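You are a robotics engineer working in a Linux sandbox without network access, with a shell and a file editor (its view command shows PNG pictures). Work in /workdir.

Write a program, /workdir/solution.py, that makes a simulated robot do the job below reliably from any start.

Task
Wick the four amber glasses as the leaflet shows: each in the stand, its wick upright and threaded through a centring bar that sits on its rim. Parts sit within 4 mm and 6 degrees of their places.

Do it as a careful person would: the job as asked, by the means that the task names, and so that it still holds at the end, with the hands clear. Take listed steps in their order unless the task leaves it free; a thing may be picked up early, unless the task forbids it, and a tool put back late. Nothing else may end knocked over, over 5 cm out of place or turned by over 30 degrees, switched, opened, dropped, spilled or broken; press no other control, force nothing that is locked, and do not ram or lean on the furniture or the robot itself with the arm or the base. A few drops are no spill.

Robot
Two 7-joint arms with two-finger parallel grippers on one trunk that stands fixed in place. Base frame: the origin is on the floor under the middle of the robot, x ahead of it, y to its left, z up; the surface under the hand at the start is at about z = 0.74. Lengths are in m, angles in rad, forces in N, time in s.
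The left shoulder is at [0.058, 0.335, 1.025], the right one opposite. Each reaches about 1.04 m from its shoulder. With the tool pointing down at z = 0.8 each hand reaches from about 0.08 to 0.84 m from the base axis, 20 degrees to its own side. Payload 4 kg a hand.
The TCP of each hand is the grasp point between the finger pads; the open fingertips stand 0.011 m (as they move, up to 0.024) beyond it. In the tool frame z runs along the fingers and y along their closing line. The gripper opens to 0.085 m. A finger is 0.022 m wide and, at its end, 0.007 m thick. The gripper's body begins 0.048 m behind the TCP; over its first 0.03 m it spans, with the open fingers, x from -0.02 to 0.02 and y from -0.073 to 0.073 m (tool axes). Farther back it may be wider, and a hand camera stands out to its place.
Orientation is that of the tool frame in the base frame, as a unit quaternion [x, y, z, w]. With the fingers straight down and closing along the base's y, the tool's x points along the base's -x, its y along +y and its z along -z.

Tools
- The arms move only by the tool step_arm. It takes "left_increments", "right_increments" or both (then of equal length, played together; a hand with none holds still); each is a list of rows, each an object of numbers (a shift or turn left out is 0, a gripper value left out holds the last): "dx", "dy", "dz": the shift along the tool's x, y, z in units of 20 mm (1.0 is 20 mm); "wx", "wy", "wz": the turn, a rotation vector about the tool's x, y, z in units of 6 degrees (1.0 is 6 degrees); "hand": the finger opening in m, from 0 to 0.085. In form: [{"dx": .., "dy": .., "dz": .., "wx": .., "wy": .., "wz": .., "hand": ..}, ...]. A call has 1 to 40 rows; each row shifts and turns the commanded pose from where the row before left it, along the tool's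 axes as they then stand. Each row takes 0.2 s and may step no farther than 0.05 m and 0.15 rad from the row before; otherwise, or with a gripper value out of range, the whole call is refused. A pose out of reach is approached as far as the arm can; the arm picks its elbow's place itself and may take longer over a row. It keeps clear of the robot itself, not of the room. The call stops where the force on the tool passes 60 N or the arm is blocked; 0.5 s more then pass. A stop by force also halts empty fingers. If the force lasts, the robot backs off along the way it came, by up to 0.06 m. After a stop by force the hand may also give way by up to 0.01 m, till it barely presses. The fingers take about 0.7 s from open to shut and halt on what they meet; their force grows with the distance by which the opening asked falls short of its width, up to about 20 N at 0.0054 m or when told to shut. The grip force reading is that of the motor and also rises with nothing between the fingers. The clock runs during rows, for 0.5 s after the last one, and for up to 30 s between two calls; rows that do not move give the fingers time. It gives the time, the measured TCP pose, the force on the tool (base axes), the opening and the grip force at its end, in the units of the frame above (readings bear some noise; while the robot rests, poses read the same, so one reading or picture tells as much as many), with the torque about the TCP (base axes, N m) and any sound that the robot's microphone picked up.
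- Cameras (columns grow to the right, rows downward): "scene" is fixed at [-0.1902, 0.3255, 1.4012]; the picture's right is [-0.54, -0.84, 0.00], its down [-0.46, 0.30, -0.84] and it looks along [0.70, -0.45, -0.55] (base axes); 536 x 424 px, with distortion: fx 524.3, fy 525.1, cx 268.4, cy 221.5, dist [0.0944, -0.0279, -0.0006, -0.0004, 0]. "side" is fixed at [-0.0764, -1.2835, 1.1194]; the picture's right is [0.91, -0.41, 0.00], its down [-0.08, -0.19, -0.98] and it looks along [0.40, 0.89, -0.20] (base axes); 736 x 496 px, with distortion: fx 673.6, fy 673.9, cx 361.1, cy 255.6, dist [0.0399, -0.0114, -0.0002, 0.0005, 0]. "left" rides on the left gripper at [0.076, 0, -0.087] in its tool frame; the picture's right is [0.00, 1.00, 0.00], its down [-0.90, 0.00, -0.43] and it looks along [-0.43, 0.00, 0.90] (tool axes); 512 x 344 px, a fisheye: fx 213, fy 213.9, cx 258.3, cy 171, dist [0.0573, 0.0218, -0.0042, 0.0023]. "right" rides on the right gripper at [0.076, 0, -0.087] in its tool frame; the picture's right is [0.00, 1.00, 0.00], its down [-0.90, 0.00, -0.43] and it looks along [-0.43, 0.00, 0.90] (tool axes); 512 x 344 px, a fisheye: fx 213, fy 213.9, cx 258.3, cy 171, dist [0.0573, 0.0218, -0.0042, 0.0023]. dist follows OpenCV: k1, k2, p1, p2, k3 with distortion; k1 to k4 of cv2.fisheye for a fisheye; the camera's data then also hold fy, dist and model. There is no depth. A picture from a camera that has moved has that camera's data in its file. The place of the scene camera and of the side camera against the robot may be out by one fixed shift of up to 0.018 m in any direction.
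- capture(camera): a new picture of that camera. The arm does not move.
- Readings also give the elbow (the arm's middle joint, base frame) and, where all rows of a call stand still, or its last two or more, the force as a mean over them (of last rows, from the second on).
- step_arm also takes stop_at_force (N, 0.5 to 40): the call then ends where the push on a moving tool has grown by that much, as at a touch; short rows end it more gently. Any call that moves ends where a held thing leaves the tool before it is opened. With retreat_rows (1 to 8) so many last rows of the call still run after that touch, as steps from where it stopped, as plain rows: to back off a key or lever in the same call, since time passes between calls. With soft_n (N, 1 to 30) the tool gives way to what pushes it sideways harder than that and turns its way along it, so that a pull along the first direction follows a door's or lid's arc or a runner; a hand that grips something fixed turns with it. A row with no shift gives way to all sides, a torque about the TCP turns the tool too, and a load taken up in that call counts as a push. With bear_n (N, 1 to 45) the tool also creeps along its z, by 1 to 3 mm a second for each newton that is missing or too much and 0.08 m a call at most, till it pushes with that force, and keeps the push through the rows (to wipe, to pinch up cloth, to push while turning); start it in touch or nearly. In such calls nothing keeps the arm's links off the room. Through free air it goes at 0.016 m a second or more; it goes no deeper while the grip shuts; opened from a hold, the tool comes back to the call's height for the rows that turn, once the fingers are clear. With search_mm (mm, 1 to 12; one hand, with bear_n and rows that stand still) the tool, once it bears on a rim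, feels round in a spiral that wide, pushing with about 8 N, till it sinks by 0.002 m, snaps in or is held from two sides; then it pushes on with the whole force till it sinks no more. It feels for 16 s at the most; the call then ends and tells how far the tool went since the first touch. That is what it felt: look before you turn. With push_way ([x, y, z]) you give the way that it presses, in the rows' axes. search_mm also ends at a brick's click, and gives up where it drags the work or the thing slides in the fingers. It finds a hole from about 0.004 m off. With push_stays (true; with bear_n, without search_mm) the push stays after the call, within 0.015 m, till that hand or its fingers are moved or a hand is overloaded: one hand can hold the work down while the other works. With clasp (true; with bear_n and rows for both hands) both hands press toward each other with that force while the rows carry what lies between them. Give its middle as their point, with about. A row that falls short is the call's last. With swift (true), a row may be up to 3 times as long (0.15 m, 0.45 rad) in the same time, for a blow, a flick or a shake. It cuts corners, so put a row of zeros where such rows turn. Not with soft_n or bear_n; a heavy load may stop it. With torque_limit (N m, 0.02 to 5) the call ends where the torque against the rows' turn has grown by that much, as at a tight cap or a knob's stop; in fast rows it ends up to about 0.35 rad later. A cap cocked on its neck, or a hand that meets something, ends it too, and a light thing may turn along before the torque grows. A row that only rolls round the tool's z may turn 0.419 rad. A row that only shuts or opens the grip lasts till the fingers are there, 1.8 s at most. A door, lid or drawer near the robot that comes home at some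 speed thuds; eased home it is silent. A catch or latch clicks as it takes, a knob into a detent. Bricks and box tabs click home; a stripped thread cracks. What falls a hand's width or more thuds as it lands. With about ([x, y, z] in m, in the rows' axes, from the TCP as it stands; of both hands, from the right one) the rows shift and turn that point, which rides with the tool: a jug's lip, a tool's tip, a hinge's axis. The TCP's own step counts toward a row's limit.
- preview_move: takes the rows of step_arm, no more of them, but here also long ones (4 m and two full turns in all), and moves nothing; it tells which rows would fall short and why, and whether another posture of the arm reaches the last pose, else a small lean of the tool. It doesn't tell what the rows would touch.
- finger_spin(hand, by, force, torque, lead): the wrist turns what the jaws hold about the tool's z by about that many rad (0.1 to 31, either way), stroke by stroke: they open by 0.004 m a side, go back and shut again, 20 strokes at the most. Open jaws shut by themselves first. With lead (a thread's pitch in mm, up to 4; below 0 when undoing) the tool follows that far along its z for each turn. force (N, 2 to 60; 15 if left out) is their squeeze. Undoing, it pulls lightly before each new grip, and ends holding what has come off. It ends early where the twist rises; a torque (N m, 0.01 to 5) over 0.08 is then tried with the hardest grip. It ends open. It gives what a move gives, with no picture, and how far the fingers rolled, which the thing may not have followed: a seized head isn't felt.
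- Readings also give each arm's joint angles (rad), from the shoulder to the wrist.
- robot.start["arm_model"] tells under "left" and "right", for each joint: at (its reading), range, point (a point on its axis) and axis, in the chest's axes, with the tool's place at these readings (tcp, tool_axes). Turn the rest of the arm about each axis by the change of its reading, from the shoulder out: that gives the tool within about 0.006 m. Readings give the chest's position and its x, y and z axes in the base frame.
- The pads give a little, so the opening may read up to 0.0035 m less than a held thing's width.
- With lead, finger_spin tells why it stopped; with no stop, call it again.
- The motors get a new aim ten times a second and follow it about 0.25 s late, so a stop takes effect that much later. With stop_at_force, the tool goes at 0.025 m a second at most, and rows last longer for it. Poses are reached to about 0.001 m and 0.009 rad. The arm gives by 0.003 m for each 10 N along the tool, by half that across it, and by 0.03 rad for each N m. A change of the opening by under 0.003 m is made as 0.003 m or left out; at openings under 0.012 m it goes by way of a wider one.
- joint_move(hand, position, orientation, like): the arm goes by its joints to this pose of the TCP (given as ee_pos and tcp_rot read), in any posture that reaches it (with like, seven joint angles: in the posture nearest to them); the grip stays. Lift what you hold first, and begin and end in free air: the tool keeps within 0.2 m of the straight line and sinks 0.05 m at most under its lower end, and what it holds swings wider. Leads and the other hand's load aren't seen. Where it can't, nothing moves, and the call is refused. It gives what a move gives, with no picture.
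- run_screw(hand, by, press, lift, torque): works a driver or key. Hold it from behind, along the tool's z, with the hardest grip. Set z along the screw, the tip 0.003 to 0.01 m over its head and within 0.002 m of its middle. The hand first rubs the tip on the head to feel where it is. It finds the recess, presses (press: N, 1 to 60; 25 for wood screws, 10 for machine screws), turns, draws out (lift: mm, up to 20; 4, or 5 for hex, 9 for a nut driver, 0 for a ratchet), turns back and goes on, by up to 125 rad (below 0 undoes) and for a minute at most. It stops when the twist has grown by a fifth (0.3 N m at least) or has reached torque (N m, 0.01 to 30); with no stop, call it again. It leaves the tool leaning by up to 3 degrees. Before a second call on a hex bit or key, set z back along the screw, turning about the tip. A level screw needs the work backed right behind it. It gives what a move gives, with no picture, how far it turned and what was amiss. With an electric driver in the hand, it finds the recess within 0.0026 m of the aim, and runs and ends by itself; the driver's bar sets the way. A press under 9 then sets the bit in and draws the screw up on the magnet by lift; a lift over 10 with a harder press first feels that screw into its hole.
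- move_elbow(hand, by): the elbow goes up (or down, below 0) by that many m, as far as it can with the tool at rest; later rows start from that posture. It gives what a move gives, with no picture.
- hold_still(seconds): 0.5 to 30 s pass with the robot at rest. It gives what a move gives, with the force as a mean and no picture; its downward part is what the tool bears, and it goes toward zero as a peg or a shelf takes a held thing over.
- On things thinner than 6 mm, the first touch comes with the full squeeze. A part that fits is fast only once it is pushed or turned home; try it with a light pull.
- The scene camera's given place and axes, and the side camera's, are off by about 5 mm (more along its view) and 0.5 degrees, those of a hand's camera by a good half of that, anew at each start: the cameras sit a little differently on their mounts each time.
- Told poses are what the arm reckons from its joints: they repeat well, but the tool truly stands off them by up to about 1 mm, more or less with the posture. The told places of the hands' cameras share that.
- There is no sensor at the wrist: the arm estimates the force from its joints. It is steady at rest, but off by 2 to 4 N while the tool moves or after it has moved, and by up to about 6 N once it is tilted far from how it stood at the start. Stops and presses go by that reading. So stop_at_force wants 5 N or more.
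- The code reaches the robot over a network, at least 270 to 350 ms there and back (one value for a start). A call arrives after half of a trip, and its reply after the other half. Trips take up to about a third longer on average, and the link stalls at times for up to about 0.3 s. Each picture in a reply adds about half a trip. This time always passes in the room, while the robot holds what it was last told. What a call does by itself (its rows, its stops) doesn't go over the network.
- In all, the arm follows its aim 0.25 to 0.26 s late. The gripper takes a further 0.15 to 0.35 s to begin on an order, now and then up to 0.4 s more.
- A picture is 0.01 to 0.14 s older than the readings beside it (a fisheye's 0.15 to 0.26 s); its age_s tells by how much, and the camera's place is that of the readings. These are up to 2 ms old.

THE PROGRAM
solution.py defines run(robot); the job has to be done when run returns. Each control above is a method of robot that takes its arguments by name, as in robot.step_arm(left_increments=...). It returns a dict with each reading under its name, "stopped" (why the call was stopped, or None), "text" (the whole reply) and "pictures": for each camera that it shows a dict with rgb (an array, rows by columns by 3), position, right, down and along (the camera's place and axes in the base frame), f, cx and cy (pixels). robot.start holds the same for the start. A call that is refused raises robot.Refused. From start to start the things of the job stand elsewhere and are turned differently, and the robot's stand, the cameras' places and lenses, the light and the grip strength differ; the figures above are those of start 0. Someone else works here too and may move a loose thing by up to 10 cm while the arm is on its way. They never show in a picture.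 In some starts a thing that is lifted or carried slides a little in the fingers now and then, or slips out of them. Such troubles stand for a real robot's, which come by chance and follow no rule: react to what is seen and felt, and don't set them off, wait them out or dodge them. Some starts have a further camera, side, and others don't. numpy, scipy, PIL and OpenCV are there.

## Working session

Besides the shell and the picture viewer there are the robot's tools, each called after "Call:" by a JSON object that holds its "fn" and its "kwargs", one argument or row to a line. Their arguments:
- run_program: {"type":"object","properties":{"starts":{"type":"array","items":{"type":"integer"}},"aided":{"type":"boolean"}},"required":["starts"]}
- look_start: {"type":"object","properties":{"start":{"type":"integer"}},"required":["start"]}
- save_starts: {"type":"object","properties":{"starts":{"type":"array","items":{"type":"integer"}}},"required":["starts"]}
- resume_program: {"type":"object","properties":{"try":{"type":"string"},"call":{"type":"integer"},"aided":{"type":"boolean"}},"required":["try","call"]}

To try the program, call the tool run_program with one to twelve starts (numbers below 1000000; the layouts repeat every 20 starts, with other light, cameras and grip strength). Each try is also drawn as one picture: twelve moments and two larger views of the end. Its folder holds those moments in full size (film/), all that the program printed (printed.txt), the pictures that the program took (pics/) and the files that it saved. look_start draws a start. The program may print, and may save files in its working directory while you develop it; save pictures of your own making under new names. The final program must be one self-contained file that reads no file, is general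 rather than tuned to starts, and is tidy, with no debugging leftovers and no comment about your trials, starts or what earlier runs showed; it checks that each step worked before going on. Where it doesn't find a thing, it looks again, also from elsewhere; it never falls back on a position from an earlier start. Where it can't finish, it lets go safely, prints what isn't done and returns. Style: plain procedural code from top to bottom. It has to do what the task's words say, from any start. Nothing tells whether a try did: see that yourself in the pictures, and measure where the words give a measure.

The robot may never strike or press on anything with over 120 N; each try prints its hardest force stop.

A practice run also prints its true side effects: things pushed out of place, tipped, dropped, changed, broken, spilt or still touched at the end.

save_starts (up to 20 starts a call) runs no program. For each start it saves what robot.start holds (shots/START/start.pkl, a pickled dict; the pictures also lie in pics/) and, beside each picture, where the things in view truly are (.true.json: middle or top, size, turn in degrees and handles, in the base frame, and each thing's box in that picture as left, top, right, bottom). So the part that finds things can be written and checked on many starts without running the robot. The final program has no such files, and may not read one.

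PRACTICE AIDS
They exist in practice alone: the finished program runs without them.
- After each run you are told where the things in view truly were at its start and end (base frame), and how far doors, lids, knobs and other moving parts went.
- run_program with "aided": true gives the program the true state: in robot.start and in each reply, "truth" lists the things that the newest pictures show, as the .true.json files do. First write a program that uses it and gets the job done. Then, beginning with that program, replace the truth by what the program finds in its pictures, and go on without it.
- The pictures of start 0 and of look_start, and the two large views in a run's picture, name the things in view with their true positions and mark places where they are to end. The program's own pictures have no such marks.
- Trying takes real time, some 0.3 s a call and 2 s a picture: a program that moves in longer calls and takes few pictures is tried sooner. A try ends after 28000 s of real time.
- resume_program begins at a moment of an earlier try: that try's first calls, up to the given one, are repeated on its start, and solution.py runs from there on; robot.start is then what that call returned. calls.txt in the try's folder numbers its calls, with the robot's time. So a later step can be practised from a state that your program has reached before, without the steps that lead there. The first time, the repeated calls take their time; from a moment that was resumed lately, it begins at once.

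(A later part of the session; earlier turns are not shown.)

```bash
cd /workdir; ls dev runs; cat dev/build.sh; wc dev/p*.py
```

```text
dev:
aided1.py
aided2.py
build.sh
data.py
head.py
lib.py
motion0.py
p1_old.py
p1_vision.py
p2_motion.py
p3_debug.py
sol.py
t2.py
t3.py
t4.py
t_close.py
t_col.py
t_geo.py
t_geo2.py
t_glass.py
t_plan.py
t_show.py
t_stand.py
t_survey.py
v1.py
v2.py

runs:
002_start18
003_start0
004_start0
005_start0
005_start1
006_start1
006_start4
006_start9
007_start11
007_start12
007_start15
007_start16
007_start17
007_start5
007_start6
007_start8
008_start10
008_start13
008_start18
008_start19
008_start2
008_start7
011_start100
011_start101
011_start118
#!/bin/bash
# build.sh dev|final
cd /workdir/dev
if [ "$1" = final ]; then cat p1_vision.py p2_motion.py | grep -v '#DBG' > ../solution.py
else cat p1_vision.py p2_motion.py p3_debug.py > ../solution.py; fi
cat p1_vision.py p2_motion.py p3_debug.py > sol.py
python -c "import ast;ast.parse(open('/workdir/solution.py').read())"; wc -l ../solution.py
  376  2463 18400 dev/p1_old.py
  393  2601 19428 dev/p1_vision.py
  526  3337 25917 dev/p2_motion.py
   53   485  3602 dev/p3_debug.py
 1348  8886 67347 total
```

```bash
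cd /workdir; cat dev/p1_vision.py
```

```text
"""Wick four amber glasses: the glasses go into the stand, a wick into each, and a centring bar over each wick.

The right arm does the work and sees with its hand camera. Poses are 4 x 4 matrices in the base frame;
a thing's own frame has its origin in its middle, x along its length and z towards its top.
"""
import cv2
import numpy as np
from numpy.linalg import inv, norm
from scipy.spatial.transform import Rotation

TABLE = 0.74
SIZE = {  # length, width, height, radius of the corners
    "board": (0.8, 0.32, 0.009, 0.001),
    "stand": (0.32, 0.084, 0.028, 0.008),
    "glass": (0.052, 0.052, 0.055, 0.026),
    "wick": (0.02, 0.02, 0.0855, 0.01),
    "bar": (0.064, 0.016, 0.014, 0.003),
}
POCKETS = (-0.117, -0.039, 0.039, 0.117)  # along the stand
SEAT = {"glass": 0.0295, "wick": 0.0508, "bar": 0.059}  # a part's middle over the stand's middle
PARTS = ("glass", "wick", "bar")  # in the leaflet's order
LEAST_MATCH = {"board": 0.3, "stand": 0.3, "glass": 0.35, "wick": 0.35, "bar": 0.35}
SHOULDER = np.array([0.058, -0.335, 1.025])
DOWN = np.diag([-1.0, 1.0, -1.0, 1.0])  # the tool pointing down, its camera on the robot's side
OPEN = 0.085


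# Geometry

def turn(vector):
    return Rotation.from_rotvec(vector).as_matrix()


def spin(x=0.0, y=0.0, z=0.0):
    """Pose turned by so many degrees about z, then about its own y and x."""
    return frame(axes=Rotation.from_euler("ZYX", (z, y, x), degrees=True).as_matrix())


def frame(place=(0, 0, 0), axes=np.eye(3)):
    pose = np.eye(4)
    pose[:3, :3], pose[:3, 3] = axes, place
    return pose


def nudge(six):
    return frame(six[:3], turn(six[3:]))


def raised(pose, by):
    return frame((0, 0, by)) @ pose


def carry(pose, points):
    return np.asarray(points, float) @ pose[:3, :3].T + pose[:3, 3]


def tilt(pose):
    return np.degrees(np.arccos(np.clip(pose[2, 2], -1, 1)))


def heading(pose):
    return np.degrees(np.arctan2(pose[1, 0], pose[0, 0]))


def ramp(values, low, high):
    return np.clip((values - low) / (high - low), 0, 1)


def grid(low, high, step, z):
    x, y = np.meshgrid(np.arange(low[0], high[0], step), np.arange(low[1], high[1], step), indexing="ij")
    return np.dstack([x, y, np.full_like(x, z)])


def circle(radius, centre=(0, 0, 0), count=48):
    angles = (np.arange(count) + 0.5) * 2 * np.pi / count
    return np.column_stack([np.cos(angles), np.sin(angles), 0 * angles]) * radius + centre


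def footprint(kind, z, grow=0.0):
    """Corner points of a thing's level section, grown on all sides."""
    length, width, _, corner = SIZE[kind]
    corner = max(corner + grow, 0.001)
    points = circle(corner, (0, 0, z), 32)
    points[:, :2] += np.sign(points[:, :2]) * (np.array([length, width]) / 2 + grow - corner)
    return points


def spread(corners, count):
    """Evenly spaced points round a closed polygon, and its directions there."""
    sides = np.roll(corners, -1, axis=0) - corners
    lengths = norm(sides, axis=1)
    at = (np.arange(count) + 0.5) / count * lengths.sum()
    side = np.searchsorted(np.cumsum(lengths), at)
    ways = sides[side] / lengths[side, None]
    return corners[side] + ways * (at - (np.cumsum(lengths) - lengths)[side])[:, None], ways


def surface(kind):
    """Points on a thing's skin."""
    length, width, height, _ = SIZE[kind]
    if kind == "wick":
        return np.vstack([np.linspace((0, 0, -height / 2), (0, 0, height / 2), 18), circle(0.01, (0, 0, -0.042), 12)])
    if kind == "stand":
        return np.vstack([spread(footprint(kind, z, grow), 80)[0] for z, grow in ((-0.014, 0), (0.014, 0), (0.014, -0.02))])
    return np.vstack([spread(footprint(kind, z), 28)[0] for z in np.linspace(-0.5, 0.5, 2 + int(height / 0.02)) * height])


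def gap(kind, pose, points):
    """Distance of points from a thing, below zero inside it."""
    length, width, height, corner = SIZE[kind]
    local = np.abs(carry(inv(pose), points)) - (length / 2 - corner, width / 2 - corner, height / 2)
    around = norm(np.maximum(local[..., :2], 0), axis=-1) + np.minimum(local[..., :2].max(-1), 0) - corner
    above = local[..., 2]
    return np.hypot(np.maximum(around, 0), np.maximum(above, 0)) + np.minimum(np.maximum(around, above), 0)


# Pictures

def pixels(view, points):
    """Fisheye pixels of points given in the camera's frame."""
    off = np.hypot(points[..., 0], points[..., 1]) + 1e-12
    angle = np.arctan2(off, points[..., 2])
    scale = angle * np.polyval(view["lens"], angle ** 2) / off
    return view["middle"] + view["focal"] * points[..., :2] * scale[..., None]


def project(view, points):
    return pixels(view, carry(inv(view["pose"]), points))


def sample(image, uv, smooth=cv2.INTER_LINEAR):
    flat = np.asarray(uv, np.float32).reshape(-1, uv.shape[-2], 2)
    return cv2.remap(image, flat, None, smooth).reshape(uv.shape[:-1] + image.shape[2:])


def make_view(picture, mount):
    """A picture with colours relative to the blue board's, and a mask of what the black fingers leave clear."""
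    axes = np.column_stack([picture[key] for key in ("right", "down", "along")])
    view = {"pose": frame(picture["position"], Rotation.from_matrix(axes).as_matrix()) @ mount,
            "focal": np.array([picture["f"], picture["fy"]]), "middle": np.array([picture["cx"], picture["cy"]]),
            "lens": np.r_[picture["dist"][::-1], 1]}
    rgb = cv2.GaussianBlur(picture["rgb"].astype(np.float32), (0, 0), 0.6)
    ground = sample(rgb, project(view, grid((0.25, -0.6), (0.65, 0.3), 0.01, TABLE))).reshape(-1, 3) + 1
    ground = ground[ground.min(1) >= 0.45 * np.percentile(ground.min(1), 95)]
    blueness = ground[:, 2] / ground[:, 0]
    view["colour"] = rgb / np.median(ground[blueness >= np.percentile(blueness, 65)], axis=0)
    black = (view["colour"].max(2) < 0.42).astype(np.uint8)
    view["clear"] = 1 - cv2.dilate(cv2.erode(black, np.ones((9, 9))), np.ones((13, 13))).astype(np.float32)
    return view


def evidence(kind, view):
    """How much each pixel looks like this kind of thing, from 0 to 1."""
    colour = view["colour"]
    red, green, blue = cv2.split(colour / (colour.sum(2, keepdims=True) + 0.2))
    if kind == "wick":
        warmth, light = ((layer - cv2.medianBlur(np.clip(layer, 0, 255).astype(np.uint8), 27)).astype(np.float32)
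                         for layer in (60 + 400 * (red - blue), 100 * colour[..., 1]))
        off_board = 1 - cv2.dilate(evidence("board", view), np.ones((9, 9)))
        return np.maximum(ramp(np.abs(warmth), 5, 12), ramp(np.abs(light), 6, 16) * off_board)
    pink = ramp(red + blue - 2 * green, 0.07, 0.15) * ramp(red - green, 0.05, 0.1) * ramp(blue - green, -0.02, 0.0)
    return {"bar": pink,
            "glass": ramp(red - green, 0.045, 0.08) * ramp(colour[..., 1], 0.95, 0.8) * (1 - pink),
            "stand": ramp(red - blue, 0.09, 0.16) * ramp(green - blue, 0.04, 0.08),
            "board": ramp(np.abs(red - blue) + np.abs(green - blue), 0.09, 0.05)}[kind]


def contrast(cue, inner, outer):
    """How clearly two colours differ in the way that the cue names; 1 is plain to see."""
    if cue == "any":
        return 5 * norm(inner - outer, axis=-1)
    if cue in ("amber", "hollow"):
        inner, outer = (12 * (c[..., 0] - c[..., 2]) / (c[..., 0] + c[..., 2] + 0.1) - 1.2 * c.sum(-1)
                        for c in (inner, outer))
        return inner - outer if cue == "amber" else outer - inner
    return (inner - outer) @ {"warm": (4, 0, -4), "dark": (-3, -3, -3), "pink": (3.5, -7, 3.5), "blue": (-6, -1, 3)}[cue]


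# Fitting a thing's edges to pictures

def line(points, cue, width=0.0):
    """A mark to look for: an edge through these points or, given a width, a stripe."""
    ways = np.gradient(points, axis=0)
    return points, ways / norm(ways, axis=1)[:, None], points.mean(0), cue, width


def outline(sections, eye, cue, count):
    """The mark that the outline of a convex body makes as seen from the eye."""
    body = np.vstack(sections)
    rays = body - eye
    axes = np.linalg.svd(rays.mean(0)[None])[2]
    flat = rays @ axes[1:].T / np.abs(rays @ axes[0])[:, None]
    hull = cv2.convexHull((flat * 1000).astype(np.float32), returnPoints=False)[:, 0]
    return *spread(body[hull], count), body.mean(0), cue, 0.0


def marks(kind, eye):
    """The marks that a thing shows to an eye, all in the thing's own frame."""
    if kind == "board":
        return [(*spread(footprint(kind, 0.0045), 160), np.zeros(3), "blue", 0.0)]
    if kind == "stand":
        pockets = [line(circle(0.0261, (x, 0, 0.0125)), "dark") for x in POCKETS]
        return [outline([footprint(kind, z) for z in (-0.014, 0.014)], eye, "warm", 140)] + pockets
    if kind == "glass":
        rim, lip, foot = circle(0.0258, (0, 0, 0.0273)), circle(0.0233, (0, 0, 0.0273)), circle(0.0234, (0, 0, -0.0275))
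        if eye[2] > 0.05:
            return [line(rim, "amber"), line(lip, "hollow"), outline([rim, foot], eye, "any", 40)]
        return [outline([rim, foot], eye, "amber", 100)]
    if kind == "bar":
        slab = outline([footprint(kind, z, -0.00015) for z in (-0.002, 0.0068)], eye, "pink", 70)
        hole = circle(0.0022, (0, 0, 0.007), 20) if eye[2] > 0 else circle(0.0052, (0, 0, -0.002), 20)
        return [slab, line(hole, "dark")] if abs(eye[2]) > 0.3 * norm(eye) else [slab]
    rod = line(np.linspace((0, 0, -0.03), (0, 0, 0.041), 30), "any", 0.003)
    return [rod, line(circle(0.01, (0, 0, -0.042), 24), "any")]


def trace(view, seen, mark, reach):
    """Seek a mark up to reach pixels to both sides of where the pose seen by the camera puts it."""
    points, ways, inside, cue, width = mark
    placed = carry(seen, points)
    uv = pixels(view, placed)
    across = (pixels(view, carry(seen, points + 1e-4 * ways)) - uv)[:, ::-1] * (1, -1)
    across /= norm(across, axis=1)[:, None] + 1e-12
    across[np.sum(across * (uv - pixels(view, carry(seen, inside))), axis=1) < 0] *= -1
    steps = np.arange(-reach, reach + 0.01, 0.25)

    def colours(shift):
        spots = uv[:, None] + across[:, None] * (steps[:, None] + np.reshape(shift, (-1, 1, 1)))
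        return sample(view["colour"], spots, cv2.INTER_CUBIC)

    if width:
        half = np.maximum(0.5 * width * view["focal"][0] / norm(placed, axis=1), 0.7)
        core = (colours(-0.4 * half) + colours(0.4 * half)) / 2
        left, right = core - colours(-half - 1), core - colours(half + 1)
        answer = 5 * np.minimum(norm(left, axis=-1), norm(right, axis=-1)) * (np.sum(left * right, axis=-1) > 0)
    else:
        answer = contrast(cue, colours(-0.8), colours(0.8))
    best = np.argmax(answer * (1 - 0.3 * (steps / reach) ** 2), axis=1)
    inner = np.clip(best, 1, len(steps) - 2)
    before, peak, after = (answer[np.arange(len(uv)), inner + k] for k in (-1, 0, 1))
    fraction = np.clip(0.5 * (before - after) / np.minimum(before - 2 * peak + after, -1e-6), -1, 1)
    found = uv + across * (steps[inner] + 0.25 * fraction)[:, None]
    clear = sample(view["clear"], uv) * sample(view["clear"], found)
    return points, found, across, np.clip(peak - 0.15, 0, 1) * (best == inner) * clear, clear


def fit(kind, views, guess, slack, reaches=(7, 5, 4, 3, 2, 1.5)):
    """Refine a pose until the thing's marks lie on the pictures' edges.

    slack is how far the guess may be out: three shifts and three turns in the thing's frame, and
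    perhaps six more for the camera's mount. Gives the pose, the share of marks met and the mount.
    """
    slack = np.r_[slack, np.zeros(12 - len(slack))]
    free, change = np.flatnonzero(slack), np.zeros(12)

    def seen(change):
        mount, pose = nudge(change[6:]), guess @ nudge(change[:6])
        return [inv(view["pose"] @ mount) @ pose for view in views]

    def misses(change):
        return np.concatenate([np.sum((pixels(view, carry(pose, points)) - found) * across, axis=1)
                               for view, pose, (points, found, across, _, _) in zip(views, seen(change), traces)])

    for reach in reaches:
        traces = []
        for view, pose in zip(views, seen(change)):
            traced = [trace(view, pose, mark, reach) for mark in marks(kind, inv(pose)[:3, 3])]
            traces.append([np.concatenate(column) for column in zip(*traced)])
        strength, clear = (np.concatenate([traced[k] for traced in traces]) for k in (3, 4))
        miss = misses(change)
        slope = np.column_stack([(misses(change + 1e-5 * np.eye(12)[k]) - miss) / 1e-5 for k in free])
        step = np.zeros(len(free))
        for _ in range(6):
            weight = strength / (1 + ((miss + slope @ step) / (0.3 * reach)) ** 2) ** 2
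            step = -np.linalg.solve(slope.T * weight @ slope + np.diag(slack[free] ** -2.0),
                                    slope.T @ (weight * miss) + change[free] / slack[free] ** 2)
        change[free] += step
    met = strength @ np.exp(-((miss + slope @ step) / 0.8) ** 2) / max(clear.sum(), 0.5 * len(clear) / len(views))
    return guess @ nudge(change[:6]), met, nudge(change[6:])


# Finding things

def rests(kind, floor, leans=()):
    """Rough poses, over the origin, in which a thing may rest on a floor at this height; a wick at these leans."""
    middle = frame((0, 0, floor + SIZE[kind][2] / 2))
    if kind == "wick":
        poses = [spin(y=lean, z=way) for lean in leans for way in np.arange(0, 360, 360 / (1 + 0.75 * lean))]
        return [raised(pose, floor - carry(pose, surface(kind))[:, 2].min()) for pose in poses]
    return [middle @ spin(z=way) for way in range(0, 180, {"board": 2, "stand": 3, "glass": 180, "bar": 10}[kind])]


def without(view, things):
    """The view with the pixels of these things masked out."""
    clear = view["clear"].copy()
    for thing in things:
        hull = cv2.convexHull(project(view, carry(thing["pose"], surface(thing["kind"]))).astype(np.int32))
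        cv2.polylines(cv2.fillConvexPoly(clear, hull, 0), [hull], True, 0, 5)
    return dict(view, clear=clear)


def likelihood(kind, views, low, high, step, poses):
    """For each spot of a grid, how well the views' colours bear out the best of the poses, and which that is."""
    if kind == "wick":
        inside = np.linspace((0, 0, -0.042), (0, 0, 0.038), 14)
        outside = np.vstack([inside[3::2] + (0, side, 0) for side in (-0.007, 0.007)]
                            + [np.linspace((0, 0, 0.05), (0, 0, 0.065), 6)])
    else:
        heights = {"board": [0.004], "stand": [0.012], "glass": [-0.01, 0.012], "bar": [0.002]}[kind]
        margin = {"board": 0.012, "stand": 0.008, "glass": 0.011, "bar": 0.005}[kind]
        inside, outside = (np.vstack([spread(footprint(kind, z, grow), 32 // len(heights))[0] for z in heights])
                           for grow in (-margin, 1.3 * margin))
    points = np.vstack([inside, outside])
    weights = np.r_[np.full(len(inside), 1 / len(inside)), np.full(len(outside), -0.5 / len(outside))]
    border = int(norm(points, axis=1).max() / step) + 2
    masks = [np.dstack([evidence(kind, view) * view["clear"], view["clear"]]) for view in views]
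    layers, best, which = {}, -1.0, 0
    for number, pose in enumerate(poses):
        score = 0.0
        for (x, y, z), weight in zip(carry(pose, points), weights):
            level = round(z / 0.002)
            if level not in layers:
                spots = grid(low - border * step, high + border * step, step, level * 0.002)
                total = sum(sample(mask, project(view, spots)) for view, mask in zip(views, masks))
                layers[level] = total[..., 0] / np.maximum(total[..., 1], min(len(views), 1.5))
            layer, row, column = layers[level], border + round(x / step), border + round(y / step)
            score = score + float(weight) * layer[row:row + len(layer) - 2 * border,
                                                  column:column + layer.shape[1] - 2 * border]
        best, which = np.maximum(best, score), np.where(score > best, number, which)
    return best, which


def bar_signs(views, pose):
    """A little extra match for a bar's pose if the lugs are pink and the top, where it shows, is plain."""
    lugs = carry(pose, [(x, y, -0.0055) for x in (-0.021, 0.021) for y in (-0.003, 0.003)])
    top = carry(pose, [[(side * x, y, 0.007) for x in np.arange(0.003, 0.027, 0.0015)]
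                       for side in (-1, 1) for y in (-0.0035, 0.0035)])
    pink, plain = [], []
    for view in views:
        eye = carry(inv(pose), view["pose"][:3, 3])
        light = sample(view["colour"], project(view, top)).sum(-1) + 0.01
        pink.append(sample(evidence("bar", view), project(view, lugs)).mean())
        plain.append((eye[2] > 0.7 * norm(eye)) * (1 - 2 * ramp(np.abs(np.diff(light, 2)).mean() / light.mean(), 0.02, 0.05)))
    return 0.1 * min(pink) + 0.08 * np.mean(plain)


def settle(kind, views, rough):
    """The best pose of a thing near a rough one, whichever side it has up, and its match."""
    if kind in ("board", "stand"):
        return fit(kind, views, rough, (0.02, 0.02, 0.002, 0, 0, 0.05), (10, 8, 6, 4, 3, 2, 1.5))[:2]
    views = sorted(views, key=lambda view: norm(view["pose"][:3, 3] - rough[:3, 3]))[:4]
    sides = {"glass": [spin()] + [spin(y=lean, z=way) for lean, step in ((25, 60), (90, 30))
                                  for way in range(0, 360, step)],
             "wick": [spin()] if tilt(rough) < 60 else [spin(), spin(y=169)],
             "bar": [raised(spin(x=roll) @ frame((0, 0, -0.002)), 0.002) for roll in (0, 180, 55, -55, 90, -90)]}[kind]
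    slack = {"glass": (0.01, 0.01, 0.01, 0.2, 0.2, 0), "wick": (0.005, 0.005, 0.002, 0.1, 0.1, 0),
             "bar": (0.01, 0.01, 0.01, 0.03, 0.15, 0.2)}[kind]
    fits = []
    for side in sides:
        pose, match, _ = fit(kind, views, rough @ side, slack)
        fits.append((match + (bar_signs(views, pose) if kind == "bar" else 0.15 * pose[2, 2]), match, pose))
        if kind == "glass" and match > 0.55 and tilt(pose) < 5:
            break
    note("settle", kind, fits)  #DBG
    _, match, pose = max(fits, key=lambda entry: entry[0])
    return pose, match


def find(kind, views, middle, half, poses, most, others=()):
    """Poses of the things of a kind, at most so many, in a rectangle and clear of the other things."""
    step = {"board": 0.01, "stand": 0.005, "glass": 0.004, "bar": 0.003, "wick": 0.0015}[kind]
    low, high = np.subtract(middle[:2], half), np.add(middle[:2], half)
    if kind == "wick":
        views = [without(view, others) for view in views]
    score, which = likelihood(kind, views, low, high, step, poses)
    spots = low + step * np.dstack(np.indices(score.shape))
    centres = np.dstack([spots, np.array(poses)[which, 2, 3]])
    for other in others:
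        score[gap(other["kind"], other["pose"], centres) < 0.004] = 0
    found = []
    for _ in range(2 * most + 3):
        peak = np.unravel_index(np.argmax(score), score.shape)
        if score[peak] < 0.3 or len(found) == most:
            break
        rough = frame((*spots[peak], 0)) @ poses[which[peak]]
        pose, match = settle(kind, views, rough)
        note("find", kind, float(score[peak]), match, pose)  #DBG
        score[gap(kind, rough, centres) < 0.005] = 0
        known = found + [other["pose"] for other in others if other["kind"] == kind]
        if match > LEAST_MATCH[kind] and all(gap(kind, other, pose[:3, 3]) > 0.003 for other in known):
            score[gap(kind, pose, centres) < 0.005] = 0
            found.append(pose)
    return found
```

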